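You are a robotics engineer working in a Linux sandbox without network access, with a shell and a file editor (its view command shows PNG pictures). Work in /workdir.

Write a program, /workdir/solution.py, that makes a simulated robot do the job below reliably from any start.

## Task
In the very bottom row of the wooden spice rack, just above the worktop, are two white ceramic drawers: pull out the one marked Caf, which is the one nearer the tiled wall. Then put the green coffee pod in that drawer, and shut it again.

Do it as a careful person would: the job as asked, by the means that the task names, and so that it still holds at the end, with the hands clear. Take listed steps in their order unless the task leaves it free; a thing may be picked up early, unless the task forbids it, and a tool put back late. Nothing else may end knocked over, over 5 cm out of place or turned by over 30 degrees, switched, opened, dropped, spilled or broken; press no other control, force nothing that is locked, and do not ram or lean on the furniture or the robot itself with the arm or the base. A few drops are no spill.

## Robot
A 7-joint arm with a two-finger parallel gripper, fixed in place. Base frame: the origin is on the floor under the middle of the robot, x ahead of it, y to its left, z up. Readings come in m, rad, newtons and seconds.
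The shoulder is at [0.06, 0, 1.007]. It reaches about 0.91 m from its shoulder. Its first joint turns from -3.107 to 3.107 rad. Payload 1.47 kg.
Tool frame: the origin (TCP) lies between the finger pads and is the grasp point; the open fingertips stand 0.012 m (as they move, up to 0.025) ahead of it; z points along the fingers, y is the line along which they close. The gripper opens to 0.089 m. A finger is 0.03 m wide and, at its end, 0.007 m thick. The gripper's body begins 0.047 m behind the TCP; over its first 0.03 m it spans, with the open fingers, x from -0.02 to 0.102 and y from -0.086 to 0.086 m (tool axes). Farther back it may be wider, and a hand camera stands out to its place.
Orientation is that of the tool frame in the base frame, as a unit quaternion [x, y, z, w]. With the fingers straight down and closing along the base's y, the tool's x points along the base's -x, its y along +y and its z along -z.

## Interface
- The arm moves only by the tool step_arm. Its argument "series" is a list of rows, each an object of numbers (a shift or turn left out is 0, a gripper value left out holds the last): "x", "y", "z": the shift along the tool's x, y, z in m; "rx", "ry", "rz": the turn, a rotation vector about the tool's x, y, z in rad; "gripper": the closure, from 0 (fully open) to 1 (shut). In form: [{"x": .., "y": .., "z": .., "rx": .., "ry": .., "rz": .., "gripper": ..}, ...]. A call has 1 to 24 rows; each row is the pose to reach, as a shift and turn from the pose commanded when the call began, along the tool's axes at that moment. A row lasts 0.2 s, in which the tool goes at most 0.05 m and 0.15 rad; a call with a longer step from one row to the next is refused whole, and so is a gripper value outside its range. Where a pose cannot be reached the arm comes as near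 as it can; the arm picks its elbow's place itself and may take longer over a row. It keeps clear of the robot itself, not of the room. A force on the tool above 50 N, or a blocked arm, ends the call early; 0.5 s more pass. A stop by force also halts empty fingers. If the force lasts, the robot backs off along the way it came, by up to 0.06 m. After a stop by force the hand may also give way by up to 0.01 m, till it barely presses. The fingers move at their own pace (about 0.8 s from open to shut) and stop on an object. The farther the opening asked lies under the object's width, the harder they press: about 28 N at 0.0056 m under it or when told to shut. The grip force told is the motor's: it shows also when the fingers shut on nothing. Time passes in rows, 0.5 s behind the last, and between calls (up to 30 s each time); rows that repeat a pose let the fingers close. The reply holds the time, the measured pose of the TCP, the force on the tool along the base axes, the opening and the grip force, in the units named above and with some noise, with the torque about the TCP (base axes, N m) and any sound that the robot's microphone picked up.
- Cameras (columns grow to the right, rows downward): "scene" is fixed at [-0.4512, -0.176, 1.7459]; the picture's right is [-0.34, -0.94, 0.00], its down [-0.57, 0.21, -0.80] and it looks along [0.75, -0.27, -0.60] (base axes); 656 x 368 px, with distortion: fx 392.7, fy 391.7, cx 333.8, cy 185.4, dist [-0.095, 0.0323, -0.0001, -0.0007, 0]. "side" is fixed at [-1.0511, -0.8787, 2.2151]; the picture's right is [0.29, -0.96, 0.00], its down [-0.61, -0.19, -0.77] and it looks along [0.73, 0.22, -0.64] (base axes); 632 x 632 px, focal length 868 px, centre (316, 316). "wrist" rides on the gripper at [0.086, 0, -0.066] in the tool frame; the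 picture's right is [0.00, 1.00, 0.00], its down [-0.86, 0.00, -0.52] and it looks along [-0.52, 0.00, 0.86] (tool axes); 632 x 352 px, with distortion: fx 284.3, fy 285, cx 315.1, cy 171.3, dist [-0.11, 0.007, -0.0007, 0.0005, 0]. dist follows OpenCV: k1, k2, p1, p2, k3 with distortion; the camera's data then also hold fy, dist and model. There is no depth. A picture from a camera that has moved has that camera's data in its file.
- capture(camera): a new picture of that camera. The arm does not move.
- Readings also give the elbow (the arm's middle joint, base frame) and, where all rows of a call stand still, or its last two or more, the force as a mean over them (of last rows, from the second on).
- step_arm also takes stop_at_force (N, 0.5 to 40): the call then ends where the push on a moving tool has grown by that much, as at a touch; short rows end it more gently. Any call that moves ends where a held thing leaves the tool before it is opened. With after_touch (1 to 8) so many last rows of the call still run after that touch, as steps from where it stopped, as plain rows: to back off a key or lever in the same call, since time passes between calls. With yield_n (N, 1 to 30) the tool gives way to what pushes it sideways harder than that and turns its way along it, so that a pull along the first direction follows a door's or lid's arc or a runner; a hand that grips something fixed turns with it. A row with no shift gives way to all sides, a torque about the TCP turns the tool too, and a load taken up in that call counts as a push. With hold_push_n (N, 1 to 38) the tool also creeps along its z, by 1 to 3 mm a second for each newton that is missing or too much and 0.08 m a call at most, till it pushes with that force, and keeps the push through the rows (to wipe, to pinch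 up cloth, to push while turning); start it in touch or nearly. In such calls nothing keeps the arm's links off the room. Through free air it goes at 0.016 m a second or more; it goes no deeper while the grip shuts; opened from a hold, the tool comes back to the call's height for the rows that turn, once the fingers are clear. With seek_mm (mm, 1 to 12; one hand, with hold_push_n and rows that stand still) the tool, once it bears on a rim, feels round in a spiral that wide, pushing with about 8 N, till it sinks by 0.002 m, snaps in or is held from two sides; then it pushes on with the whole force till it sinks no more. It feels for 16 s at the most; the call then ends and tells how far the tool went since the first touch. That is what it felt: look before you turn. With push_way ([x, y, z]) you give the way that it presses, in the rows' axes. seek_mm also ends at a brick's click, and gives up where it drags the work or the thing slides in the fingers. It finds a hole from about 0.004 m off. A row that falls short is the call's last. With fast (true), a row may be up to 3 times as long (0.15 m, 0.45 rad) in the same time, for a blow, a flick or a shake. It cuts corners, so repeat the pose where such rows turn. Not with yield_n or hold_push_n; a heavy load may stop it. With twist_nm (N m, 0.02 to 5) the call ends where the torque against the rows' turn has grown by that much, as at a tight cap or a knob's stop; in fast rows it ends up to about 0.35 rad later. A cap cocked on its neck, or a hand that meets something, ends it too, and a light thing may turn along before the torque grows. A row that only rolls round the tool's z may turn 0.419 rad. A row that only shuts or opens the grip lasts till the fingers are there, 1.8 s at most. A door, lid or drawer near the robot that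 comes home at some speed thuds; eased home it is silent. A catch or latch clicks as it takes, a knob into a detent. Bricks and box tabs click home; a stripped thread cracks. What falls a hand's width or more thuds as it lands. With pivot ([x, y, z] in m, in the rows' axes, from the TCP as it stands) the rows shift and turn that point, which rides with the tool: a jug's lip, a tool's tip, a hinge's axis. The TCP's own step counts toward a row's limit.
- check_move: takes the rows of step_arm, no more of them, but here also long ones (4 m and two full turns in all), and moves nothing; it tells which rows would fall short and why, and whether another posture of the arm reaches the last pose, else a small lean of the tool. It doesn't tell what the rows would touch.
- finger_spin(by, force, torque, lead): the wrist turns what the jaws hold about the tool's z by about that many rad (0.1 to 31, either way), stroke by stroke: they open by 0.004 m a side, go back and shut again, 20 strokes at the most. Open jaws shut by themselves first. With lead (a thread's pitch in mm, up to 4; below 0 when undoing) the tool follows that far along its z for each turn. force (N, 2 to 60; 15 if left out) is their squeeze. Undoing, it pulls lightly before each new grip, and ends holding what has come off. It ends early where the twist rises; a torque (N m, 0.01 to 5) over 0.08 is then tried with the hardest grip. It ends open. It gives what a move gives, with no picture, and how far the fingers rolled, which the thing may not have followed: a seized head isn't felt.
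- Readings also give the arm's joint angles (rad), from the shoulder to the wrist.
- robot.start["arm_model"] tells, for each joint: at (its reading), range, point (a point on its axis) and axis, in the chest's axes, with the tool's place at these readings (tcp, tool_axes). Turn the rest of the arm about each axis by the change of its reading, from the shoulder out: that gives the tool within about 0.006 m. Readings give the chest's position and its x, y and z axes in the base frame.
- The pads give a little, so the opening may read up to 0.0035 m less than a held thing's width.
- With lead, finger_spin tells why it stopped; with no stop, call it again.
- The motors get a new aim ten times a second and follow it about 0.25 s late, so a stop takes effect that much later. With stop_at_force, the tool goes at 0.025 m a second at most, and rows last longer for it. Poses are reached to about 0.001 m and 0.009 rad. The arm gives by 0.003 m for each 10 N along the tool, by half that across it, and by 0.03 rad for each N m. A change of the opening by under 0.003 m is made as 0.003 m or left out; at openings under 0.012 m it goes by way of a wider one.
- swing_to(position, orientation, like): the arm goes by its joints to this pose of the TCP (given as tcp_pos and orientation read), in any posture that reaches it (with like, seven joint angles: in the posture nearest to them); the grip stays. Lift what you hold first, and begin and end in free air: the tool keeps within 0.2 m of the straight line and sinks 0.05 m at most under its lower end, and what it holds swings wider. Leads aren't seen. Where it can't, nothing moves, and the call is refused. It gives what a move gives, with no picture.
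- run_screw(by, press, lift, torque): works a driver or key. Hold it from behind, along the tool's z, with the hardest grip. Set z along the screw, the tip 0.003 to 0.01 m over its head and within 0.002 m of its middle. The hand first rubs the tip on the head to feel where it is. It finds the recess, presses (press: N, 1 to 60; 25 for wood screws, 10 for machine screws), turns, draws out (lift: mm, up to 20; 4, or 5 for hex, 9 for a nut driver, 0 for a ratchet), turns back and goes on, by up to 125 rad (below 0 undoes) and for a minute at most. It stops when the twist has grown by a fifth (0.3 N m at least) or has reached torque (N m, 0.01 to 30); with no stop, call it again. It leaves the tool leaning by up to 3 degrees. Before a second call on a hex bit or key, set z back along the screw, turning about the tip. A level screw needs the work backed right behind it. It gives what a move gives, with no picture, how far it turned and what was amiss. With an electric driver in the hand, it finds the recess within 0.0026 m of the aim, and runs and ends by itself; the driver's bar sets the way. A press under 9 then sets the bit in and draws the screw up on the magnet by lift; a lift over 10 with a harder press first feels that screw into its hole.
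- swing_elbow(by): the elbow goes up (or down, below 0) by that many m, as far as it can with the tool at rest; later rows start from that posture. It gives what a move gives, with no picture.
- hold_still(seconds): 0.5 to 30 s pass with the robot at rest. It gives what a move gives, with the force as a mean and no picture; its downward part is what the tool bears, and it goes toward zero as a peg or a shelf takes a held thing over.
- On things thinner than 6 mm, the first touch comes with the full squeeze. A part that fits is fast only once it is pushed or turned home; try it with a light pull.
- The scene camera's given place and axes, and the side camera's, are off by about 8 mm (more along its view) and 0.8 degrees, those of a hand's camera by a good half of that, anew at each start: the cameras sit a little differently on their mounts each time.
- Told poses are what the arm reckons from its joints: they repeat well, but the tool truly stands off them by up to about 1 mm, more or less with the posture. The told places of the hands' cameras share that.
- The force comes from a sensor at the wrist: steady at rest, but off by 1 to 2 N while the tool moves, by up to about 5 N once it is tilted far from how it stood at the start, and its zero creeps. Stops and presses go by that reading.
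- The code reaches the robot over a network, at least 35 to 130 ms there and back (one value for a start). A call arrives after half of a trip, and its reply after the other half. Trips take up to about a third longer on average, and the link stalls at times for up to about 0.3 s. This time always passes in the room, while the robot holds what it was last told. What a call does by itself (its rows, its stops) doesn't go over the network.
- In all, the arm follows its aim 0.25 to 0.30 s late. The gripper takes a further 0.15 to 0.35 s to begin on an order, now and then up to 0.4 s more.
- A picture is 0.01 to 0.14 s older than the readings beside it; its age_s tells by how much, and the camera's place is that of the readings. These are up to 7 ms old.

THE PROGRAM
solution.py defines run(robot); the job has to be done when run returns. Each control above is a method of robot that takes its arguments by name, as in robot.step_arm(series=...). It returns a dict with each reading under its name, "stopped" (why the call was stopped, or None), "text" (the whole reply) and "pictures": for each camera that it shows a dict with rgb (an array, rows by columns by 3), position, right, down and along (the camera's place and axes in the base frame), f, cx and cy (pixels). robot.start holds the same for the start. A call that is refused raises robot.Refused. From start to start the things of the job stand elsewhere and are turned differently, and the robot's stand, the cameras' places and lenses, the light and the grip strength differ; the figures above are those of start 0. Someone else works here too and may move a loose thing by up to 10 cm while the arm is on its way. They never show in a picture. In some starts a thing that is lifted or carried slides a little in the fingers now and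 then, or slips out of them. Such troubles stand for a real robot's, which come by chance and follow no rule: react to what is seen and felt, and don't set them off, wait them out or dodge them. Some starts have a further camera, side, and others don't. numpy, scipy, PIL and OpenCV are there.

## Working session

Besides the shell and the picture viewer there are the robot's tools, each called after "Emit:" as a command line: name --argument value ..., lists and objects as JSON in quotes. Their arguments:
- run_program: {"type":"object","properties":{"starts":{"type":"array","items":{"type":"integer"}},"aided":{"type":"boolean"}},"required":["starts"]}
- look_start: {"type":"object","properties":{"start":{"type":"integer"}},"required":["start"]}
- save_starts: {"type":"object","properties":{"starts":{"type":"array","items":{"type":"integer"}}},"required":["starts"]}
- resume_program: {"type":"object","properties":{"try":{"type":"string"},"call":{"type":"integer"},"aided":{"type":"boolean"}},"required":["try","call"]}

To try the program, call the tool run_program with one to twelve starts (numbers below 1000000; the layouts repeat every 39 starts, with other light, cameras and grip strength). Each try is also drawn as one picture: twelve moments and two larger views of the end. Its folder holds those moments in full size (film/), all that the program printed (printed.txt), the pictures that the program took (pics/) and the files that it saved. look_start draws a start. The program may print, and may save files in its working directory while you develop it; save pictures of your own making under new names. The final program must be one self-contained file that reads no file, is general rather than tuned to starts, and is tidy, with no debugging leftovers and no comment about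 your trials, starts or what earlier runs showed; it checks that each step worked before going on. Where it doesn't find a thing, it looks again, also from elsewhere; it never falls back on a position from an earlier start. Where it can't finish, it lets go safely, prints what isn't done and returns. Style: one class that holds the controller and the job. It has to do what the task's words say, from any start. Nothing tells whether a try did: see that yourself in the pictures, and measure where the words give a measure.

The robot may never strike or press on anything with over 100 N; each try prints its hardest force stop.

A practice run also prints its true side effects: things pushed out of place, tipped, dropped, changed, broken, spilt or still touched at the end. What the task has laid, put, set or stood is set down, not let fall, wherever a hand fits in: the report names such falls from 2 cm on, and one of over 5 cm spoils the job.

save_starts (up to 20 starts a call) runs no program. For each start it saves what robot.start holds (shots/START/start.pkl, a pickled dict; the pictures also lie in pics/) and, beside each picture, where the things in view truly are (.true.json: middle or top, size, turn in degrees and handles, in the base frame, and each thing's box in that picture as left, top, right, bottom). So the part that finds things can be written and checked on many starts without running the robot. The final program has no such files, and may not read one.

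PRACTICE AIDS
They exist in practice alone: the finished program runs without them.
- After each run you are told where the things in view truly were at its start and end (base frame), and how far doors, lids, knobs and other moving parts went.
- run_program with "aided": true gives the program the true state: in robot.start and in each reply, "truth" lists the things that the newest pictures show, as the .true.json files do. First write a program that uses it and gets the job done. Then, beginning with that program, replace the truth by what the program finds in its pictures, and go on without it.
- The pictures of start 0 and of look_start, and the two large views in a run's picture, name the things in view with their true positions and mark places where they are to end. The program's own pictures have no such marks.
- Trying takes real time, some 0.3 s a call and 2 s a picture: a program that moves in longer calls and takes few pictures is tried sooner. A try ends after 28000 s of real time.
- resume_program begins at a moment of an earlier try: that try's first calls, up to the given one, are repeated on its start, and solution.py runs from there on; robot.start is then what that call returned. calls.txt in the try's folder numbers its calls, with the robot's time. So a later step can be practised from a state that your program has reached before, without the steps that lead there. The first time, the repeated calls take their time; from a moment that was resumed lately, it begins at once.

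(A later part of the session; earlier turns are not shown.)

```bash
cd /workdir && cat main.py
```

```text
"""Open the spice rack's Café drawer, put the green coffee pod in it and shut it.

The job is planned in the rack's frame, which the cameras find at each start: its origin
is on the floor under the knob of the shut Café drawer, x points into the rack, y away
from the tiled wall and z up. A pose is a pair (position, rotation matrix) in that frame.
"""
from itertools import combinations

import cv2
import numpy as np
from scipy.ndimage import map_coordinates
from scipy.optimize import least_squares
from scipy.spatial.transform import Rotation

UP = np.array([0.0, 0.0, 1.0])
STEPS = ("pulling out the drawer", "putting the pod in it", "shutting the drawer")

# The furniture's dimensions (m).
WORKTOP_Z = 0.92
WORKTOP_AREA = ((-0.68, -0.115), (0.12, 0.42))     # in front of the bottles and crocks
DRAWER_AREA = ((-0.055, -0.07), (0.05, 0.07))       # the open drawer's floor
KNOB_Z = 1.066
FACE_X = 0.024
CAFE_FACE = (-0.075, 0.0765, 1.032, 1.1295)     # y from, y to, z from, z to
TEA_FACE = (0.0845, 0.235, 1.032, 1.1295)
DRAWER_FLOOR_Z = 1.035
DRAWER_TRAVEL = 0.085
HIGHEST_RELEASE_Z = 1.106                       # of the TCP, with the pod in the drawer
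OPEN_PLACES = ((-0.28, 0.32, 1.27), (-0.28, 0.2, 1.22))     # with room to turn the hand over
FIXTURES = (
    ((-2.0, -0.3, 0.0), (0.14, 0.43, WORKTOP_Z)),   # worktop and its cupboards
    ((0.135, -0.3, 0.0), (0.9, 0.47, 2.4)),         # oven tower with its handles
    ((0.02, -0.095, 1.02), (0.14, 0.252, 2.4)),     # spice rack
    ((-0.01, 0.149, 1.055), (0.02, 0.169, 1.075)),  # the other bottom drawer's knob
    ((-0.01, -0.06, 1.38), (0.02, 0.22, 2.4)),      # the upper drawers' knobs
    ((-2.0, -0.6, 0.0), (0.14, -0.27, 2.4)),        # tiled wall
    ((-2.0, -0.3, 1.24), (0.14, -0.085, 2.4)),      # wall shelf
    ((-2.0, -0.3, 0.9), (-0.16, -0.12, 1.3)),       # bottles along the wall
    ((-2.0, -0.3, 0.9), (-0.33, -0.055, 1.07)),     # crocks along the wall
)
RACK_PATTERN = (    # patches that are white (weight above 0) or wooden (below), by two corners
    (2, (FACE_X, -0.064, 1.043), (FACE_X, 0.064, 1.12)),    # bottom drawers
    (2, (FACE_X, 0.095, 1.043), (FACE_X, 0.223, 1.12)),
    (2, (FACE_X, -0.06, 1.39), (FACE_X, 0.22, 1.46)),       # upper drawers
    (1, (FACE_X, -0.06, 1.51), (FACE_X, 0.22, 1.58)),
    (1, (-0.15, 0.46, WORKTOP_Z), (0.1, 0.52, WORKTOP_Z)),  # floor, seen past the worktop
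    (-1, (0.021, -0.08, 1.025), (0.021, 0.24, 1.025)),      # the rack's boards and sides
    (-1, (0.021, -0.08, 1.139), (0.021, 0.24, 1.139)),
    (-1, (0.021, -0.086, 1.03), (0.021, -0.086, 1.22)),
    (-1, (0.021, 0.244, 1.03), (0.021, 0.244, 1.22)),
    (-1, (0.1, -0.03, 1.25), (0.1, 0.19, 1.28)),            # its back, over the jars
    (-1, (0.135, 0.3, 1.0), (0.135, 0.33, 1.4)),            # side of the oven tower
    (-2, (-0.15, -0.05, WORKTOP_Z), (0.08, 0.25, WORKTOP_Z)),
)

# The pod and the hand (m).
POD_HEIGHT = 0.024
POD_RIM_RADIUS = 0.02
POD_TOP_RADIUS = 0.0155
POD_GAPS = (0.02, 0.046)        # openings at which the fingers can be holding the pod
KNOB_GAPS = (0.006, 0.022)
FULL_GAP = 0.089
PICK_GAP = 0.06
FINGER_REACH = 0.0245           # from the TCP to the tips of nearly shut fingers
FINGER_HALF_WIDTH = 0.015
WRIST_BACK = 0.2468             # from the TCP back to the sixth joint ...
WRIST_ASIDE = 0.076             # ... which lies this far off the tool's axis
ARM_LENGTH = 0.644              # usable distance from the shoulder to the sixth joint
MOUNT_ERROR = (0.003, 0.003, 0.006, 0.006, 0.006, 0.006)    # of the wrist camera: m and rad

# What counts as seen.
CELL = 0.002                    # size of a cell in the maps that are made from pictures (m)
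RACK_LIKENESS = 0.78            # correlation with the rack's pattern
OUTLINE_SHARE = 0.6             # share of the drawers' outlines that has to lie on edges
POD_CONTRAST = 0.09             # how much greener than its surround the pod is at least


class CoffeePodJob:
    """The arm's controller, the camera work and the job."""

    def __init__(self, robot):
        self.robot = robot
        self.state = start = robot.start
        model = start["arm_model"]
        chest, chest_axes = np.array(start["chest position"]), np.array(start["chest axes"]).T
        self.joint_zero = np.array(model["at"])
        self.joint_range = np.array(model["range"])
        self.joint_points = np.array(model["point"]) @ chest_axes.T + chest
        self.joint_axes = np.array([self.unit(chest_axes @ a) for a in model["axis"]])
        self.tool_zero = (chest_axes @ model["tcp"] + chest, Rotation.from_matrix(
            chest_axes @ np.array(model["tool_axes"]).T).as_matrix())
        self.rack = np.zeros(3)     # the rack frame's x, y and yaw in the base frame
        self.mount = np.zeros(6)    # shift and turn of the wrist camera from its told place
        self.berth = 0.08           # the room that a swing keeps, wide until the rack is measured
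        self.aim = None             # the pose last commanded, unless the arm was stopped
        self.travel = 0.0           # how far the drawer stands open
        self.clutter = np.zeros((0, 2))
        self.holding = False
        self.done = 0               # how many of the job's steps are done

    # ---------------------------------------------------------------- geometry

    @staticmethod
    def unit(vector):
        return np.asarray(vector, float) / np.linalg.norm(vector)

    @staticmethod
    def turn(rotation_vector):
        return cv2.Rodrigues(np.asarray(rotation_vector, float))[0]

    @staticmethod
    def turn_vector(matrix):
        return Rotation.from_matrix(matrix).as_rotvec()

    @staticmethod
    def heading(degrees):
        return np.array([np.cos(np.radians(degrees)), np.sin(np.radians(degrees)), 0.0])

    def facing(self, fingers, camera_side):
        """The tool's rotation with the fingers and the wrist camera in these directions."""
        z = self.unit(fingers)
        x = self.unit(camera_side - z * np.dot(camera_side, z))
        return np.column_stack([x, np.cross(z, x), z])

    def leaning(self, to_wall, to_rack):
        """Fingers down, but pointing by these degrees to the tiled wall and to the rack."""
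        slopes = np.tan(np.radians([to_rack, -to_wall]))
        return self.facing([*slopes, -1.0], self.heading(180))

    def rack_frame(self, rack=None):
        x, y, yaw = self.rack if rack is None else rack
        return np.array([x, y, 0.0]), self.turn(UP * yaw)

    def blend(self, first, second, part):
        rotation = first[1] @ self.turn(self.turn_vector(first[1].T @ second[1]) * part)
        return first[0] + (second[0] - first[0]) * part, rotation

    def pose(self):
        origin, axes = self.rack_frame()
        return ((self.state["tcp_pos"] - origin) @ axes,
                axes.T @ Rotation.from_quat(self.state["orientation"]).as_matrix())

    def joints(self):
        return np.array(self.state["joint angles"])

    def gap(self):
        return self.state["finger_gap"]

    # -------------------------------------------------------------- kinematics

    def forward(self, joints):
        """The tool's pose, and a point and the axis of each joint."""
        origin, axes = self.rack_frame()
        rotation, shift = axes.T, -origin @ axes
        points, directions = [], []
        for point, axis, angle in zip(self.joint_points, self.joint_axes, joints - self.joint_zero):
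            points.append(rotation @ point + shift)
            directions.append(rotation @ axis)
            rotation = rotation @ self.turn(axis * angle)
            shift = points[-1] - rotation @ point
        pose = rotation @ self.tool_zero[0] + shift, rotation @ self.tool_zero[1]
        return pose, np.array(points), np.array(directions)

    def inverse(self, pose, joints, elbow_steps=0):
        """Joints for a pose by least motion, as the arm does it, or None if out of reach.

        During the first elbow_steps the elbow is also drawn up over the arm.
        """
        low, high = self.joint_range.T
        for step in range(elbow_steps + 25):
            (position, rotation), points, axes = self.forward(joints)
            error = np.r_[pose[0] - position, 0.3 * self.turn_vector(pose[1] @ rotation.T)]
            if step >= elbow_steps and np.linalg.norm(error) < 2e-4:
                return joints
            jacobian = np.vstack([np.cross(axes, position - points).T, 0.3 * axes.T])
            inverse = jacobian.T @ np.linalg.inv(jacobian @ jacobian.T + 1e-4 * np.eye(6))
            change = inverse @ error
            if step < elbow_steps:
                change -= 0.6 * joints[2] * (np.eye(7) - inverse @ jacobian)[2]
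            joints = np.clip(joints + change / max(1.0, np.abs(change).max() / 0.3),
                             low + 0.08, high - 0.08)
        return None

    def within_reach(self, pose, spare=0.0):
        shoulder = self.forward(self.joint_zero)[1][1]
        axis = pose[1][:, 2]
        way = shoulder - pose[0] + WRIST_BACK * axis
        along = way @ axis
        aside = np.linalg.norm(way - along * axis) - WRIST_ASIDE
        return np.hypot(along, aside) <= ARM_LENGTH - spare

    def posture(self, path):
        """Elbow-up joints for path's first pose from which the links stay clear along it."""
        origin, axes = self.rack_frame()
        position, rotation = path[0]
        way = origin + axes @ (position - WRIST_BACK * rotation[:, 2]) - self.joint_points[1]
        for wrist in ((0.0, 1.0, 1.5), (2.0, 0.9, -0.8), (0.0, 1.0, -1.5), (2.0, 0.9, -2.3)):
            seed = np.array([np.arctan2(way[1], way[0]), 0.2, 0.0, 1.5, *wrist])
            first = self.inverse(path[0], seed, elbow_steps=25)
            if first is not None and first[5] > 0.25 and self.can_follow(first, path):
                return first
        return None

    def can_follow(self, joints, path):
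        for first, second in zip(path, path[1:]):
            for part in (0.25, 0.5, 0.75, 1.0):
                joints = self.inverse(self.blend(first, second, part), joints)
                if joints is None or self.clearance(*self.arm_balls(joints)) < 0.0:
                    return False
        return True

    # --------------------------------------------------------------- clearance

    def hand_balls(self, pose, gap):
        """Centres and radii of balls that fill out the hand."""
        half = gap / 2
        tip = FINGER_REACH - 0.055 + np.sqrt(0.055 ** 2 - (half - 0.009) ** 2)
        side = [(x, half + 0.0035, tip - 0.004, 0.004) for x in (-0.011, 0.011)]
        side += [(x, half + 0.007, tip - back, 0.008) for x in (-0.008, 0.008)
                 for back in (0.018, 0.038)]
        side += [(0, half + 0.025, tip - 0.057, 0.009), (0, half + 0.042, tip - 0.072, 0.009),
                 (0, 0.03, -0.068, 0.025), (0, 0.024, -0.1, 0.03), (0, 0.015, -0.13, 0.037)]
        balls = np.array(side + [(x, -y, z, r) for x, y, z, r in side] + [
            (0, 0, -0.165, 0.042), (0, 0, -0.205, 0.044), (0, 0, -0.25, 0.05),
            (0.06, 0, -0.1, 0.012), (0.09, 0, -0.075, 0.023), (-0.04, 0, -0.102, 0.024)])
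        return pose[0] + balls[:, :3] @ pose[1].T, balls[:, 3]

    def arm_balls(self, joints):
        """Centres and radii of balls that fill out the arm from the elbow to the wrist."""
        _, points, axes = self.forward(joints)
        elbow, wrist = points[3], points[5]
        bend = wrist - axes[4] * ((wrist - elbow) @ axes[4])
        centres = [elbow, *np.linspace(bend, wrist, 6)]
        return np.array(centres), np.array([0.09, 0.07, 0.07, 0.07, 0.07, 0.07, 0.065])

    def clearance(self, centres, radii, travel=None):
        """The least distance from these balls to the furniture and the drawer."""
        travel = self.travel if travel is None else travel
        low_y, high_y, low_z, high_z = CAFE_FACE
        boxes = np.array(FIXTURES + (
            ((FACE_X - travel, low_y, low_z), (0.1, high_y, high_z)),
            ((-0.009 - travel, -0.009, KNOB_Z - 0.009), (0.1, 0.009, KNOB_Z + 0.009))))
        outside = np.maximum(boxes[:, 0] - centres[:, None], centres[:, None] - boxes[:, 1])
        depth = np.minimum(outside.max(axis=2), 0)
        return (np.linalg.norm(np.maximum(outside, 0), axis=2) + depth - radii[:, None]).min()

    def body_clearance(self, joints):
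        """The hand's and the arm's least distance to the room, and to small things in it."""
        centres, radii = self.hand_balls(self.forward(joints)[0], self.gap())
        return min(self.clearance(centres, radii), self.clearance(*self.arm_balls(joints)),
                   (centres[:, 2] - radii).min() - WORKTOP_Z - POD_HEIGHT)

    def route_margin(self, postures):
        """How much more room than it should a swing through the postures keeps at least."""
        samples = np.vstack([np.linspace(a, b, int(np.abs(b - a).max() / 0.04) + 2)
                             for a, b in zip(postures, postures[1:])])
        gone = np.r_[0.0, np.cumsum(np.abs(np.diff(samples, axis=0)).max(axis=1))]
        room = np.array([self.body_clearance(joints) for joints in samples])
        near_ends = np.minimum(room[0] + 0.03 * gone, room[-1] + 0.03 * (gone[-1] - gone))
        return (room - np.minimum(self.berth, near_ends - 0.003)).min()

    # ------------------------------------------------------------------ motion

    def glide(self, *path, step=0.02, touch=None):
        """Go in straight lines through the poses; False if the arm was stopped on the way.

        With touch, the move ends at a contact of that many newtons.
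        """
        poses = [self.aim or self.pose()]
        for goal in path:
            first = poses[-1]
            angle = np.linalg.norm(self.turn_vector(first[1].T @ goal[1]))
            count = int(max(np.linalg.norm(goal[0] - first[0]) / step, angle / (5 * step))) + 1
            poses += [self.blend(first, goal, (i + 1) / count) for i in range(count)]
        options = {} if touch is None else {"stop_at_force": touch}
        for begin in range(0, len(poses) - 1, 24):
            (position, rotation), *chunk = poses[begin:begin + 25]
            rows = [dict(zip(("x", "y", "z", "rx", "ry", "rz"), np.r_[
                (p - position) @ rotation, self.turn_vector(rotation.T @ r)].tolist()))
                for p, r in chunk]
            self.state = self.robot.step_arm(series=rows, **options)
            self.aim = None if self.state["stopped"] else chunk[-1]
            if self.aim is None or np.linalg.norm(self.pose()[0] - self.aim[0]) > 0.005:
                return False
        return True

    def grip(self, gap):
        closure = float(np.clip(1.0 - gap / FULL_GAP, 0.0, 1.0))
        self.state = self.robot.step_arm(series=[{"gripper": closure}])
        if self.state["stopped"]:
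            self.aim = None

    def rest_pose(self):
        return np.array([-0.24, 0.2, 1.2]), self.leaning(20, 0)

    def swing_route(self, goal):
        """Postures by which the arm gets to goal clear of the room, or None."""
        if self.body_clearance(goal) < 0.005:
            return None

        def detours(joints):
            position, rotation = self.forward(joints)[0]
            return [self.inverse((place, rotation), joints)
                    for place in (position + (-0.05, 0.07, 0.05), *np.array(OPEN_PLACES))]

        start = self.joints()
        vias = [joints for joints in detours(start) + detours(goal)[::-1] if joints is not None]
        for count in range(5):
            for chosen in combinations(vias, count):
                if self.route_margin([start, *chosen, goal]) >= 0.0:
                    return [start, *chosen, goal]
        return None

    def swing_leg(self, first, second):
        """One short swing; where the robot refuses it, the tool takes the same way by rows."""
        origin, axes = self.rack_frame()
        position, rotation = self.forward(second)[0]
        try:
            self.state = self.robot.swing_to(
                position=(origin + axes @ position).tolist(),
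                orientation=Rotation.from_matrix(axes @ rotation).as_quat().tolist(),
                like=second.tolist())
        except self.robot.Refused:
            return self.glide(*[self.forward(q)[0] for q in np.linspace(first, second, 5)[1:]])
        self.aim = None if self.state["stopped"] else (position, rotation)
        return self.aim is not None

    def swing(self, *path):
        """Go by the joints to path's first pose, in a posture that can follow the rest."""
        goal = self.posture(path)
        route = None if goal is None else self.swing_route(goal)
        if route is None:
            return False
        for first, second in zip(route, route[1:]):
            postures = np.linspace(first, second, int(np.abs(second - first).max()) + 2)
            if not all(self.swing_leg(*leg) for leg in zip(postures, postures[1:])):
                return False
        return True

#VISION#

    # -------------------------------------------------------------- the drawer

    def knob_pose(self, travel, back=0.0):
        """The grip on the knob: level, fingers over and under it, slanted to be in reach."""
        fingers = self.heading(-30)
        knob = np.array([-travel, 0.0, KNOB_Z])
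        return knob - (0.012 + back) * fingers, self.facing(fingers, self.heading(-120))

    def slide_drawer(self, goal):
        """Take the knob and ease the drawer against its stop at that travel."""
        self.grip(FULL_GAP)
        if not self.swing(self.knob_pose(self.travel, 0.06), self.knob_pose(self.travel),
                          self.knob_pose(goal), self.knob_pose(goal, 0.06)):
            raise RuntimeError("the arm finds no way to the drawer's knob")
        self.measure_travel()
        for _ in range(4):
            self.grip(0.04)
            self.glide(self.knob_pose(self.travel, 0.03))
            self.glide(self.knob_pose(self.travel), step=0.005, touch=6)
            self.grip(0.0)
            if KNOB_GAPS[0] < self.gap() < KNOB_GAPS[1]:
                way, start = (1 if goal > 0 else -1), self.pose()[0]
                if abs(goal - self.travel) < 0.006 or self.glide(
                        self.knob_pose(goal - 0.005 * way), step=0.005, touch=10):
                    self.glide(self.knob_pose(goal + 0.01 * way), step=0.0006, touch=6)
                self.travel = np.clip(self.travel + start[0] - self.pose()[0][0], 0, DRAWER_TRAVEL)
            self.grip(0.04)
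            self.glide(self.knob_pose(self.travel, 0.06))
            self.grip(FULL_GAP)
            self.measure_travel()
            if abs(self.travel - goal) < 0.004:
                self.travel = goal
                return
        raise RuntimeError("the drawer does not slide to its stop")

    # ----------------------------------------------------------------- the pod

    def grasp_path(self, pod, yaw, tilt):
        """The poses over and at the pod, with the fingers closing level."""
        sin, cos = np.sin(np.radians(tilt)), np.cos(np.radians(tilt))
        rotation = self.facing(sin * self.heading(yaw) - cos * UP, self.heading(yaw))
        height = 0.006 + FINGER_REACH * cos + FINGER_HALF_WIDTH * abs(sin)
        position = np.r_[pod, WORKTOP_Z + 0.017] - rotation[:, 2] * (height - 0.017) / cos
        return (position - 0.08 * rotation[:, 2], rotation), (position, rotation)

    def plan_grasp(self, pod, travel, most_tilt):
        """The most upright grasp that is clear of the furniture and of loose things."""
        choices = []
        for tilt in range(-20, most_tilt + 1, 10):
            for yaw in range(0, 360, 15):
                path = self.grasp_path(pod, yaw, tilt)
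                if not self.within_reach(path[0], 0.006):
                    continue
                balls = [self.hand_balls(self.blend(*path, part), PICK_GAP) for part in (0, 0.5, 1)]
                centres, radii = (np.concatenate(column) for column in zip(*balls))
                aloft = centres[:, 2] > WORKTOP_Z + 0.035
                room = self.clearance(centres[aloft], radii[aloft], travel)
                if room < 0.008:
                    continue
                cost = abs(tilt) / 10 + abs(yaw - 200) / 180 + max(0.0, 0.025 - room) * 100
                near = np.linalg.norm(self.clutter[:, None] - centres[~aloft, :2], axis=2)
                cost += min(4.0, np.sum(np.maximum(0.0, 1 - near.min(axis=1) / 0.018)))
                choices.append((cost, yaw, tilt))
        for _, yaw, tilt in sorted(choices)[:12]:
            if self.posture(self.grasp_path(pod, yaw, tilt)) is not None:
                return yaw, tilt
        return None

    def holds_pod(self):
        self.holding = self.holding and POD_GAPS[0] < self.gap() < POD_GAPS[1]
        return self.holding

    def pick(self, pod, most_tilt):
        """Take the pod, following it if it has moved. Gives the grasp's angles, or None."""
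        self.grip(PICK_GAP)
        for _ in range(6):
            grasp = self.plan_grasp(pod, self.travel, most_tilt)
            if grasp is None or not self.swing(*self.grasp_path(pod, *grasp)):
                return None
            expected, pod = pod, self.spot_pod(self.look())
            if pod is None:
                return None
            if np.linalg.norm(pod - expected) < 0.006:
                break
        else:
            return None
        over, at = self.grasp_path(pod, *grasp)
        self.glide(over, self.blend(over, at, 0.55))
        if self.glide(at, step=0.005, touch=5):
            seen = self.spot_pod(self.look())
            if seen is not None and np.linalg.norm(seen - pod) < 0.012:
                self.grip(0.0)
                self.holding = True
        if not self.holds_pod():
            self.grip(PICK_GAP)
        self.glide(over, step=0.012)
        return grasp if self.holds_pod() else None

    def release(self):
        self.grip(self.gap() + 0.01)
        self.holding = False

    def set_aside(self, grasp):
        """Set the held pod down on the open worktop, where an upright hand can take it."""
        over, at = self.grasp_path(np.array([-0.22, 0.22]), *grasp)
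        if self.swing(over, at) and self.holds_pod():
            self.glide(self.blend(over, at, 0.6))
            self.glide(self.blend(over, at, 1.04), step=0.004, touch=3)
            self.release()
            self.glide(over)

    def drawer_path(self):
        """Poses from over the open drawer down to its floor, as upright as reach allows.

        The hand only fits in with its knuckles along the drawer's width, and the pod at the
        far end leaves room for it to lean back over the near wall.
        """
        def pose_at(position):
            for tilt in range(25, 60):
                pose = np.array(position), self.leaning(tilt, 20) @ self.turn(UP * np.radians(10))
                if self.within_reach(pose):
                    break
            return pose, tilt

        tilt = pose_at((-0.006, -0.026, 1.085))[1]
        end_z = np.interp(tilt, (25, 35, 42), (1.076, 1.088, 1.102))
        end = (-0.0045 - 0.364 * (end_z - 1.08), np.interp(tilt, (25, 35), (-0.024, -0.028)), end_z)
        return [pose_at(position)[0] for position in (
            (-0.045, 0.05, 1.2), (-0.035, 0.0, 1.182), (-0.028, -0.018, 1.162),
            (-0.022, -0.024, 1.135), (-0.0155, -0.026, 1.11), end)]

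    def put_in_drawer(self):
        """Lower the held pod into the open drawer and draw the hand out; True if it let go."""
        path = self.drawer_path()
        if not self.swing(*path) or not self.holds_pod():
            return False
        self.glide(*path[1:], step=0.005, touch=4)
        height = self.pose()[0][2]
        placed = self.holds_pod() and height < HIGHEST_RELEASE_Z
        if placed:
            self.release()
        self.glide(*[pose for pose in path[:0:-1] if pose[0][2] > height + 0.008], path[0],
                   step=0.008, touch=15)
        return placed

    # ----------------------------------------------------------------- the job

    def open_drawer(self):
        """Pull the drawer out, first moving the pod if the drawer would cover it."""
        for _ in range(6):
            pod = self.find_pod()
            if pod is None:
                raise RuntimeError("the pod was not found")
            if self.plan_grasp(pod, DRAWER_TRAVEL, 20) is not None:
                self.slide_drawer(DRAWER_TRAVEL)
                return pod
            if self.travel > 0.0:
                self.slide_drawer(0.0)
            grasp = self.pick(pod, 60)
            if grasp:
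                self.set_aside(grasp)
        raise RuntimeError("the pod lies where the hand cannot take it")

    def stow_pod(self, pod):
        """Get the pod into the open drawer, fetching it again if it is moved or slips."""
        for _ in range(8):
            placed = False
            grasp = self.pick(pod, 20)
            if grasp:
                placed = self.put_in_drawer()
                if self.holds_pod():
                    self.set_aside(grasp)
                elif self.pod_in_drawer():
                    return
            pod = self.find_pod()
            if pod is None:
                if placed:
                    return
                raise RuntimeError("the pod was lost")
            if self.plan_grasp(pod, DRAWER_TRAVEL, 20) is None:
                pod = self.open_drawer()
        raise RuntimeError("the pod could not be brought to the drawer")

    def run(self):
        try:
            self.find_rack()
            self.survey_rack()
            pod = self.open_drawer()
            self.done = 1
            self.stow_pod(pod)
            self.done = 2
            self.slide_drawer(0.0)
            self.done = 3
        except (RuntimeError, self.robot.Refused) as trouble:
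            print(f"Stopped because {trouble}. Not done: {', '.join(STEPS[self.done:])}.")
            if self.holds_pod():
                self.set_aside((180, 0))
        if not self.holding:
            self.grip(FULL_GAP)
        if self.berth < 0.05:
            self.swing(self.rest_pose())


def run(robot):
    CoffeePodJob(robot).run()
```

```bash
cd /workdir && cat vis_real.py && cat build.py dev_log.py dev_log2.py
```

```text
    # ---------------------------------------------------------------- pictures

    def hidden(self, picture):
        """Where the robot's own hand or arm fills the picture."""
        mask = np.zeros(picture["rgb"].shape[:2], np.uint8)
        origin, axes = self.rack_frame()
        for centres, radii in (self.hand_balls(self.pose(), self.gap()),
                               self.arm_balls(self.joints())):
            depths = (origin + centres @ axes.T - picture["position"]) @ picture["along"]
            for pixel, radius, depth in zip(self.project(picture, centres), radii, depths):
                if depth > radius + 0.02 and tuple(pixel) != (-1, -1):
                    size = int(picture["f"] * (radius + 0.005) / depth) + 5
                    cv2.circle(mask, tuple(pixel.astype(int).tolist()), size, 1, -1)
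        return mask > 0

    def prepare(self, picture, camera):
        """The picture with its colour measures, which are NaN where the robot hides things."""
        picture = dict(picture, on_wrist=camera == "wrist")
        colours = cv2.GaussianBlur(picture["rgb"].astype(np.float32), (0, 0), 0.8)
        colours[self.hidden(picture)] = np.nan
        red, green, blue = np.log(colours + 6.0).transpose(2, 0, 1)
        return dict(picture, blue=colours[..., 2], pale=np.clip(blue - red, -1.2, 0.0),
                    green=green - 0.55 * red - 0.45 * blue)

    def look(self, camera="wrist"):
        self.state = self.robot.hold_still(seconds=0.5)
        return self.prepare(self.robot.capture(camera=camera)["pictures"][camera], camera)

    def project_base(self, picture, points, mount=None):
        """Columns and rows at which points of the base frame show; -1 for those behind."""
        axes = np.array([picture["right"], picture["down"], picture["along"]])
        local = (points - picture["position"]) @ axes.T
        if picture["on_wrist"]:
            mount = self.mount if mount is None else mount
            local = (local - mount[:3]) @ self.turn(mount[3:])
        depth = np.maximum(local[..., 2], 1e-3)
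        x, y = local[..., 0] / depth, local[..., 1] / depth
        k1, k2, p1, p2, k3 = picture.get("dist", (0.0,) * 5)
        r2 = x * x + y * y
        scale = 1 + r2 * (k1 + r2 * (k2 + r2 * k3)) + 2 * (p1 * y + p2 * x)
        column = picture["f"] * (x * scale + p2 * r2) + picture["cx"]
        row = picture.get("fy", picture["f"]) * (y * scale + p1 * r2) + picture["cy"]
        return np.where((r2 < 2.5)[..., None], np.stack([column, row], axis=-1), -1.0)

    def project(self, picture, points, rack=None, mount=None):
        origin, axes = self.rack_frame(rack)
        return self.project_base(picture, origin + points @ axes.T, mount)

    @staticmethod
    def sample(image, pixels):
        """The image's values at these columns and rows; NaN outside it."""
        return map_coordinates(image, (pixels[..., 1], pixels[..., 0]), order=1, cval=np.nan)

    # ---------------------------------------------------------- seeing the rack

    def match_rack(self, picture, places, yaws, least_seen):
        """The best likeness to the rack's pattern of white and wood, and its x, y and yaw."""
        points, signs, weights = [], [], []
        for sign, first, second in RACK_PATTERN:
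            counts = np.ceil(np.abs(np.subtract(second, first)) / 0.065).astype(int) + 1
            grid = np.meshgrid(*map(np.linspace, first, second, counts))
            points += list(np.reshape(grid, (3, -1)).T)
            signs += [np.sign(sign)] * counts.prod()
            weights += [abs(sign) / counts.prod()] * counts.prod()
        points, signs, weights = np.array(points), np.array(signs), np.array(weights)
        origins = np.column_stack([places, np.zeros(len(places))])
        knobs = self.project_base(picture, origins + KNOB_Z * UP)
        origins = origins[np.isfinite(self.sample(picture["pale"], knobs))]
        best = 0.0, self.rack
        for yaw in yaws:
            axes = self.turn(UP * yaw)
            faced = origins[(origins - picture["position"]) @ axes[:, 0] > 0.08]
            if not len(faced):
                continue
            pixels = self.project_base(picture, faced[:, None] + points @ axes.T)
            values = self.sample(picture["pale"], pixels)
            seen = np.isfinite(values) * weights
            total = seen.sum(axis=1, keepdims=True) + 1e-9
            values, model = (v - (v * seen).sum(axis=1, keepdims=True) / total
                             for v in (np.nan_to_num(values), signs))
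            scores = (seen * values * model).sum(axis=1) / np.sqrt(
                (seen * (values ** 2 + 0.003)).sum(axis=1) * (seen * model ** 2).sum(axis=1) + 1e-9)
            scores *= np.minimum(1.0, total[:, 0] / (least_seen * weights.sum()))
            if scores.max() > best[0]:
                best = scores.max(), np.r_[faced[scores.argmax(), :2], yaw]
        return best

    @staticmethod
    def lattice(centre, span, step):
        offsets = np.arange(-span, span + step / 2, step)
        return np.stack(np.meshgrid(offsets, offsets), axis=-1).reshape(-1, 2) + centre

    def match_rack_near(self, picture, rack, span, least_seen):
        yaws = rack[2] + np.radians(np.arange(-15, 15.1, 1.5))
        return self.match_rack(picture, self.lattice(rack[:2], span, 0.005), yaws, least_seen)

    def find_rack(self):
        """Place the rack roughly, by whichever camera shows it."""
        places = self.lattice(self.joint_points[1, :2], 1.1, 0.02)
        yaws = np.radians(np.arange(0, 360, 7.5))
        cameras = [name for name in ("scene", "side", "wrist") if name in self.state["pictures"]]
        roll = -np.copysign(1.2, self.joints()[6])
        for _ in range(4):
            for camera in cameras:
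                picture = self.look(camera)
                rack = self.match_rack(picture, places, yaws, 0.6)[1]
                likeness, rack = self.match_rack_near(picture, rack, 0.04, 0.6)
                if likeness > RACK_LIKENESS:
                    self.move_frame(rack)
                    return
            position, rotation = self.pose()
            inward = 0.015 * self.unit((self.joint_points[1] - position) * (1, 1, 0))
            self.glide((position + inward + 0.03 * UP, rotation @ self.turn(UP * roll)), touch=5)
        raise RuntimeError("the spice rack was not found")

    @staticmethod
    def outline(face, travel=0.0):
        """Points on a drawer face's edges, with the directions along the edges and outward."""
        low_y, high_y, low_z, high_z = face
        corners = np.array([(FACE_X - travel, y, z) for y, z in (
            (low_y, low_z), (high_y, low_z), (high_y, high_z), (low_y, high_z), (low_y, low_z))])
        points = np.vstack([np.linspace(a, b, 16)[2:-2] for a, b in zip(corners, corners[1:])])
        along = np.repeat(np.sign(np.diff(corners, axis=0)), 12, axis=0)
        return points, along, np.cross(along, (1.0, 0.0, 0.0))

    def edge_profiles(self, picture, outline, offsets):
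        """How sharply white ends at these offsets (px) outward from each outline point."""
        points, along, outward = outline
        pixels = self.project(picture, points)
        tangents = self.project(picture, points + 0.001 * along) - pixels
        normals = tangents[:, ::-1] * (1, -1)
        normals *= np.sum(normals * (self.project(picture, points + 0.001 * outward) - pixels),
                          axis=1, keepdims=True)
        normals /= np.linalg.norm(normals, axis=1, keepdims=True) + 1e-12
        inner, outer = (self.sample(picture["blue"], pixels[:, None] + normals[:, None]
                                    * (offsets + side)[:, None]) for side in (-1.0, 1.0))
        return inner - outer, pixels, normals

    def fit_rack(self, pictures):
        """Fit the rack's place and the wrist camera's mount to the bottom drawers' outlines.

        Gives the share of the visible outline that lies on edges.
        """
        outline = [np.vstack(pair) for pair in zip(self.outline(CAFE_FACE), self.outline(TEA_FACE))]

        def misfits(values, edges):
            return np.concatenate([
                np.sum((self.project(picture, points, values[:3], values[3:]) - found) * normals, 1)
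                for picture, points, found, normals in edges])

        def costs(values, edges):
            misfit = misfits(values, edges)
            return np.r_[0.4 * misfit / (1 + misfit ** 2) ** 0.25, values[3:] / MOUNT_ERROR]

        for reach in (12, 6, 3, 3):
            offsets, edges, visible = np.arange(-reach, reach + 0.1, 0.25), [], 0
            for picture in pictures:
                steps, pixels, normals = self.edge_profiles(picture, outline, offsets)
                seen = np.isfinite(steps).all(axis=1)
                clear = seen & (steps.max(axis=1) > 0.04 * np.nanpercentile(picture["blue"], 90))
                found = pixels + normals * offsets[steps.argmax(axis=1), None]
                visible += seen.sum()
                edges.append((picture, outline[0][clear], found[clear], normals[clear]))
            fit = least_squares(costs, np.r_[self.rack, self.mount], args=(edges,), x_scale=0.01)
            self.move_frame(fit.x[:3])
            self.mount = fit.x[3:]
        return np.sum(np.abs(misfits(fit.x, edges)) < 1.5) / max(visible, 40)

    def move_frame(self, rack):
        """Take a new estimate of the rack's place, keeping the commanded pose where it is."""
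        if self.aim is not None:
            (old_origin, old_axes), (origin, axes) = self.rack_frame(), self.rack_frame(rack)
            self.aim = ((old_origin + old_axes @ self.aim[0] - origin) @ axes,
                        axes.T @ old_axes @ self.aim[1])
        self.rack = np.array(rack)

    def survey_rack(self):
        """Measure the rack from afar, then from near, with the hand turned differently."""
        for view in ((np.array([-0.17, 0.11, 1.21]), self.leaning(35, 30)),
                     (np.array([-0.18, 0.15, 1.17]), self.facing(self.heading(-20), UP)),
                     (np.array([-0.22, 0.17, 1.22]), self.leaning(25, 35))):
            if self.swing(view):
                pictures = [self.look()]
                likeness, rack = self.match_rack_near(pictures[0], self.rack, 0.1, 0.3)
                if likeness > RACK_LIKENESS:
                    self.move_frame(rack)
                    if self.fit_rack(pictures) > OUTLINE_SHARE:
                        break
        else:
            raise RuntimeError("the bottom drawers were not recognised from near")
        self.berth = 0.03
        for view in (self.knob_pose(0.0, 0.1), self.worktop_views()[0]):
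            if self.swing(view):
                pictures.append(self.look())
                share = self.fit_rack(pictures)
        if len(pictures) < 2 or share < OUTLINE_SHARE:
            raise RuntimeError("the bottom drawers could not be measured")

    def drawer_travel(self, picture):
        """The travel at which the Café drawer's outline lies on the picture's edges, or None."""
        travels, sharpness = np.arange(-0.01, DRAWER_TRAVEL + 0.01, 0.0005), []
        for travel in travels:
            outline = self.outline(CAFE_FACE, travel)
            steps = self.edge_profiles(picture, outline, np.array([-1.0, 0.0, 1.0]))[0].mean(axis=1)
            steps = steps[np.isfinite(steps)]
            sharpness.append(np.sum(np.sign(steps) * np.abs(steps) ** 0.5) / max(len(steps), 20))
        best = travels[np.argmax(sharpness)]
        rivals = np.array(sharpness)[np.abs(travels - best) > 0.01]
        return best if max(sharpness) > 1.5 * rivals.max() else None

    def measure_travel(self):
        """Read how far the drawer stands open from in front of it, drawing back if need be."""
        for back in (0.06, 0.09, 0.12):
            self.glide(self.knob_pose(self.travel, back))
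            travel = self.drawer_travel(self.look())
            if travel is not None:
                self.travel = float(np.clip(travel, 0.0, DRAWER_TRAVEL))
                return
        raise RuntimeError("the drawer's front is not to be seen")

    # ----------------------------------------------------------- seeing the pod

    def plan_view(self, picture, measure, area, height):
        """A colour measure as a map of a level plane, and each cell's x and y."""
        (low_x, low_y), (high_x, high_y) = area
        cells = np.stack(np.meshgrid(np.arange(low_x, high_x, CELL), np.arange(low_y, high_y, CELL),
                                     [height]), axis=-1)[:, :, 0]
        return self.sample(picture[measure], self.project(picture, cells)), cells[..., :2]

    @staticmethod
    def ring_mean(image, inner, outer):
        """Means of a map over rings of these radii; NaN where most of a ring is unseen."""
        span = np.arange(-int(outer / CELL), int(outer / CELL) + 1) * CELL
        radius = np.hypot(span[:, None], span)
        ring = ((radius >= inner) & (radius <= outer)).astype(np.float32)
        total, seen = (cv2.filter2D(layer.astype(np.float32), -1, ring / ring.sum(),
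                                    borderType=cv2.BORDER_CONSTANT)
                       for layer in (np.nan_to_num(image), np.isfinite(image)))
        return np.where(seen > 0.3, total / np.maximum(seen, 0.3), np.nan)

    def spot_pod(self, picture, area=WORKTOP_AREA, floor=WORKTOP_Z):
        """The x and y of a green spot of the pod's size on that floor, or None."""
        wider = np.add(area, [[-0.05], [0.05]])
        green, cells = self.plan_view(picture, "green", wider, floor + 0.011)
        disc, ring = self.ring_mean(green, 0.0, 0.016), self.ring_mean(green, 0.03, 0.045)
        inside = np.all((cells >= area[0]) & (cells <= area[1]), axis=2) & np.isfinite(green)
        scores = np.nan_to_num(disc - ring) * inside
        best = np.unravel_index(scores.argmax(), scores.shape)
        if scores[best] < POD_CONTRAST:
            return None
        near = np.linalg.norm(cells - cells[best], axis=2) < 0.035
        spot = near & (self.ring_mean(green, 0.0, 0.003) > ring[best] + 0.4 * scores[best])
        moments = cv2.moments(cv2.convexHull((cells[spot] * 1000).astype(np.float32)))
        return np.array([moments["m10"], moments["m01"]]) / moments["m00"] / 1000

    def spot_clutter(self, picture, pod):
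        """The x and y of the cells that small pale things cover on the worktop."""
        pale, cells = self.plan_view(picture, "pale", WORKTOP_AREA, WORKTOP_Z + 0.01)
        disc = cv2.getStructuringElement(cv2.MORPH_ELLIPSE, (25, 25))
        standing_out = cv2.morphologyEx(np.nan_to_num(pale, nan=-1.2), cv2.MORPH_TOPHAT, disc)
        covered = (standing_out > 0.3) & (np.linalg.norm(cells - pod, axis=2) > 0.028)
        return cells[::2, ::2][covered[::2, ::2]]

    def worktop_views(self):
        """Poses that show the worktop: from above, then slantwise under the rack."""
        above = self.facing(0.58 * self.heading(270) - UP, self.heading(270))
        places = ((-0.26, 0.2, 1.25), (-0.38, 0.32, 1.2), (-0.18, 0.3, 1.2), (-0.42, 0.12, 1.2))
        return [(np.array(place), above) for place in places] + [
            (np.array([-0.2, 0.14, 1.03]), self.facing(self.heading(-25) - 0.1 * UP, UP))]

    def find_pod(self):
        """The pod's x and y on the worktop, or None. Notes what else lies there."""
        self.grip(FULL_GAP)
        for view in self.worktop_views():
            if self.swing(view):
                picture = self.look()
                pod = self.spot_pod(picture)
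                if pod is not None:
                    self.clutter = self.spot_clutter(picture, pod)
                    return pod
        return None

    def pod_in_drawer(self):
        rotation = self.facing(self.leaning(38, 18)[:, 2], self.heading(270))
        return (self.swing((np.array([-0.07, 0.07, 1.19]), rotation))
                and self.spot_pod(self.look(), DRAWER_AREA, DRAWER_FLOOR_Z) is not None)

import sys
vis=sys.argv[1]; src=open('main.py').read().replace('#VISION#\n',open(vis).read())
for extra in sys.argv[2:]: src+=open(extra).read()
open('solution.py','w').write(src)


# ---- dev logging
np.set_printoptions(precision=4,suppress=True,linewidth=200)
import os,time
def _log(*a):
    if os.environ.get('FAKE'): print(*a)
    else:
        with open('log.txt','a') as f: print(*a,file=f)
def _wrap(name):
    f=getattr(CoffeePodJob,name)
    def g(self,*a,**k):
        r=f(self,*a,**k); p,R=self.pose(); s=self.state
        F=np.array(s['contact_force'])@self.rack_frame()[1]
        extra=[l for l in s['text'].split('\n') if l and not any(l.startswith(x) for x in ('clock','tcp_pos','orient','contact_f','ft_tor','finger_','joint','elbow','chest','stops so','mean f'))]
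        _log(f"{name} t={s['clock']} p={p} z={R[:,2].round(2)} F={F.round(1)} gap={s['finger_gap']} q={np.round(s['joint angles'],1)} ->{r}",' | '.join(e[:90] for e in extra))
        if any('heard' in e or 'leant' in e or 'blocked' in e or 'limit' in e for e in extra) or (name=='swing' and not r): print('!',name,s['clock'],p,r,' | '.join(e[:60] for e in extra))
        return r
    setattr(CoffeePodJob,name,g)
for _n in ('glide','swing','grip'): _wrap(_n)
def _wrap2(name):
    f=getattr(CoffeePodJob,name,None)
    if f is None: return
    def g(self,*a,**k):
        t=time.process_time(); r=f(self,*a,**k); _log('##',name,(r[0] if isinstance(r,tuple) and name=='inspect_pod' else r),'travel %.4f'%self.travel,'cpu %.1f'%(time.process_time()-t)); return r
    setattr(CoffeePodJob,name,g)
for _n in ('plan_grasp','find_pod','inspect_pod','measure_travel','pod_in_drawer','pod_between_fingers','pick','find_rack','survey_rack'): _wrap2(_n)
_run0=run
def run(robot):
    f=robot.swing_to
    def g(**k):
        try: return f(**k)
        except robot.Refused as e:
            print('REFUSED',np.round(k['like'],2),e); raise
    robot.swing_to=g
    _run0(robot)
_look=CoffeePodJob.look
def _look2(self,camera='wrist'):
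    import pickle,sys
    p=_look(self,camera); self.count=getattr(self,'count',0)+1; tag=sys._getframe(1).f_code.co_name
    raw={k:v for k,v in p.items() if k not in('blue','pale','green')}
    st={k:self.state[k] for k in('tcp_pos','orientation','finger_gap','joint angles')}
    pickle.dump(dict(tag=tag,pic=raw,state=st,rack=self.rack,mount=self.mount,travel=self.travel),open(f'look_{self.count:02d}_{tag}.pkl','wb'))
    return p
CoffeePodJob.look=_look2
for _n in ('spot_pod','fit_rack','match_rack_near','drawer_travel','put_in_drawer'): _wrap2(_n)
_sv=CoffeePodJob.survey_rack
def _sv2(self):
    _sv(self); o,A=self.rack_frame(); print('RACK middle',(o+A@[.077,0,0])[:2].round(4),'yaw %.2f'%np.degrees(self.rack[2]))
CoffeePodJob.survey_rack=_sv2
```

Emit:
run_program --starts '[1,24,8]'

```text
start 1: the program ran to its end; ended at 110 s after 72 calls; force stops 1, the hardest at 50 N; side effects: spice drawer was changed; picture: runs/014_start1/film.png
truly, at the start (base frame, m): ceramic drawer marked Caf middle [0.499, -0.6, 1.069], slid to 0.0 (shut 0.0, open 0.085); coffee pod middle [0.201, -0.558, 0.932], turned 33.0 degrees
truly, at the end (base frame, m): ceramic drawer marked Caf middle [0.414, -0.6, 1.069], slid to 0.085 (shut 0.0, open 0.085); coffee pod middle [0.427, -0.642, 1.047], turned -9.0 degrees; ceramic drawer marked Caf top [0.415, -0.6, 1.035], turned -90.0 degrees; spice jar middle [0.475, -0.395, 1.182], turned -94.0 degrees; spice jar middle [0.478, -0.456, 1.182], turned -95.0 degrees; spice jar middle [0.474, -0.521, 1.182], turned -95.0 degrees; ceramic drawer marked Th middle [0.499, -0.441, 1.069], slid to 0.0 (shut 0.0, open 0.085); spice jar middle [0.527, -0.393, 1.182], turned -93.0 degrees; spice jar middle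 [0.474, -0.585, 1.182], turned -103.0 degrees; dishwasher tablet middle [0.126, -0.61, 0.928], turned 172.0 degrees; spice jar middle [0.527, -0.46, 1.182], turned -77.0 degrees; spice jar middle [0.528, -0.521, 1.182], turned -98.0 degrees; dishwasher tablet middle [0.081, -0.63, 0.928], turned -169.0 degrees; dishwasher tablet middle [0.036, -0.61, 0.928], turned 173.0 degrees; ceramic drawer marked Sauge middle [0.487, -0.48, 1.413], slid to 0.0118 (shut 0.0, open 0.085); ceramic drawer marked Cumin middle [0.498, -0.401, 1.413], slid to -0.0 (shut 0.0, open 0.085)
truly, parts that move: ceramic drawer marked Caf slides from 0 (shut) to 85 (open) mm: 0 at the start, 0 to 85 on the way, 85 at the end; ceramic drawer marked Cumin slides from 0 (shut) to 85 (open) mm: 0 at the start, 0 to 0 on the way, -0 at the end; ceramic drawer marked Sauge slides from 0 (shut) to 85 (open) mm: 0 at the start, 0 to 11.8 on the way, 11.8 at the end; ceramic drawer marked Th slides from 0 (shut) to 85 (open) mm: 0 at the start, 0 to 0 on the way, 0 at the end; ceramic drawer marked Tilleul slides from 0 (shut) to 85 (open) mm: 0 at the start, 0 to 0 on the way, 0 at the end; ceramic drawer marked Sel slides from 0 (shut) to 85 (open) mm: 0 at the start, 0 to 0 on the way, 0 at the end; ceramic drawer marked Riz slides from 0 (shut) to 85 (open) mm: 0 at the start, 0 to 0 on the way, 0 at the end
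RACK middle [ 0.4998 -0.6007] yaw 0.15
! swing 103.1 [-0.0288  0.1045  1.3478] False stopped: the force on the tool passed its limit at 50 N (the
Stopped because the arm finds no way to the drawer's knob. Not done: shutting the drawer.

start 24: the program ran to its end; ended at 211 s after 149 calls; force stops 0; side effects: none; picture: runs/014_start24/film.png
truly, at the start (base frame, m): ceramic drawer marked Caf middle [0.142, 0.848, 1.069], slid to 0.0 (shut 0.0, open 0.085); coffee pod middle [0.257, 0.247, 0.932], turned -57.0 degrees
truly, at the end (base frame, m): ceramic drawer marked Caf middle [0.142, 0.848, 1.069], slid to -0.0 (shut 0.0, open 0.085); coffee pod middle [0.169, 0.879, 1.047], turned -84.0 degrees; spice jar middle [0.015, 0.686, 1.182], turned 41.0 degrees; spice jar middle [0.055, 0.731, 1.182], turned 40.0 degrees; spice jar middle [0.104, 0.774, 1.182], turned 40.0 degrees; ceramic drawer marked Th middle [0.029, 0.735, 1.069], slid to 0.0 (shut 0.0, open 0.085); spice jar middle [0.149, 0.82, 1.182], turned 33.0 degrees; spice jar middle [-0.024, 0.721, 1.182], turned 42.0 degrees; dishwasher tablet middle [0.441, 0.512, 0.928], turned -53.0 degrees; spice jar middle [0.023, 0.769, 1.182], turned 58.0 degrees; spice jar middle [0.066, 0.812, 1.182], turned 37.0 degrees; dishwasher tablet middle [0.487, 0.494, 0.928], turned -34.0 degrees; ceramic drawer marked Cumin middle [0.002, 0.707, 1.413], slid to 0.0 (shut 0.0, open 0.085); spice jar middle [0.187, 0.865, 1.182], turned 32.0 degrees; ceramic drawer marked Sauge middle [0.057, 0.762, 1.413], slid to 0.0 (shut 0.0, open 0.085); dishwasher tablet middle [0.505, 0.448, 0.928], turned -52.0 degrees
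truly, parts that move: ceramic drawer marked Caf slides from 0 (shut) to 85 (open) mm: 0 at the start, 0 to 85 on the way, -0 at the end; ceramic drawer marked Th slides from 0 (shut) to 85 (open) mm: 0 at the start, 0 to 0 on the way, 0 at the end; ceramic drawer marked Sauge slides from 0 (shut) to 85 (open) mm: 0 at the start, 0 to 0 on the way, 0 at the end; ceramic drawer marked Cumin slides from 0 (shut) to 85 (open) mm: 0 at the start, 0 to 0 on the way, 0 at the end; ceramic drawer marked Tilleul slides from 0 (shut) to 85 (open) mm: 0 at the start, 0 to 0 on the way, 0 at the end; plate drawer slides from 0 (shut) to 410 (open) mm: 0 at the start, 0 to 0 on the way, 0 at the end
RACK middle [0.1403 0.8489] yaw 135.46

start 8: the program ran to its end; ended at 192 s after 126 calls; force stops 0; side effects: none; picture: runs/014_start8/film.png
truly, at the start (base frame, m): ceramic drawer marked Caf middle [0.399, -0.7, 1.069], slid to 0.0 (shut 0.0, open 0.085); coffee pod middle [0.236, -0.67, 0.932], turned -173.0 degrees
truly, at the end (base frame, m): ceramic drawer marked Caf middle [0.399, -0.7, 1.069], slid to -0.0 (shut 0.0, open 0.085); coffee pod middle [0.413, -0.74, 1.047], turned 154.0 degrees; spice jar middle [0.375, -0.495, 1.182], turned -94.0 degrees; spice jar middle [0.378, -0.556, 1.182], turned -95.0 degrees; spice jar middle [0.374, -0.621, 1.182], turned -95.0 degrees; dishwasher tablet middle [0.053, -0.71, 0.928], turned 172.0 degrees; spice jar middle [0.427, -0.493, 1.182], turned -93.0 degrees; ceramic drawer marked Th middle [0.399, -0.541, 1.069], slid to 0.0 (shut 0.0, open 0.085); spice jar middle [0.374, -0.685, 1.182], turned -103.0 degrees; spice jar middle [0.427, -0.56, 1.182], turned -77.0 degrees; dishwasher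 tablet middle [-0.037, -0.71, 0.928], turned 173.0 degrees; dishwasher tablet middle [0.008, -0.73, 0.928], turned -169.0 degrees; spice jar middle [0.428, -0.621, 1.182], turned -98.0 degrees; ceramic drawer marked Cumin middle [0.398, -0.501, 1.413], slid to 0.0 (shut 0.0, open 0.085); spice jar middle [0.379, -0.744, 1.182], turned -103.0 degrees; ceramic drawer marked Sauge middle [0.398, -0.58, 1.413], slid to 0.0 (shut 0.0, open 0.085)
truly, parts that move: ceramic drawer marked Caf slides from 0 (shut) to 85 (open) mm: 0 at the start, 0 to 85 on the way, -0 at the end; ceramic drawer marked Cumin slides from 0 (shut) to 85 (open) mm: 0 at the start, 0 to 0 on the way, 0 at the end; ceramic drawer marked Sauge slides from 0 (shut) to 85 (open) mm: 0 at the start, 0 to 0 on the way, 0 at the end; ceramic drawer marked Th slides from 0 (shut) to 85 (open) mm: 0 at the start, 0 to 0 on the way, 0 at the end; ceramic drawer marked Tilleul slides from 0 (shut) to 85 (open) mm: 0 at the start, 0 to 0 on the way, 0 at the end
RACK middle [ 0.3987 -0.6989] yaw 0.02
REFUSED [-1.46 -0.69 -0.21  2.03  0.19  1.17 -0.01] it found no way there; nothing moved
```

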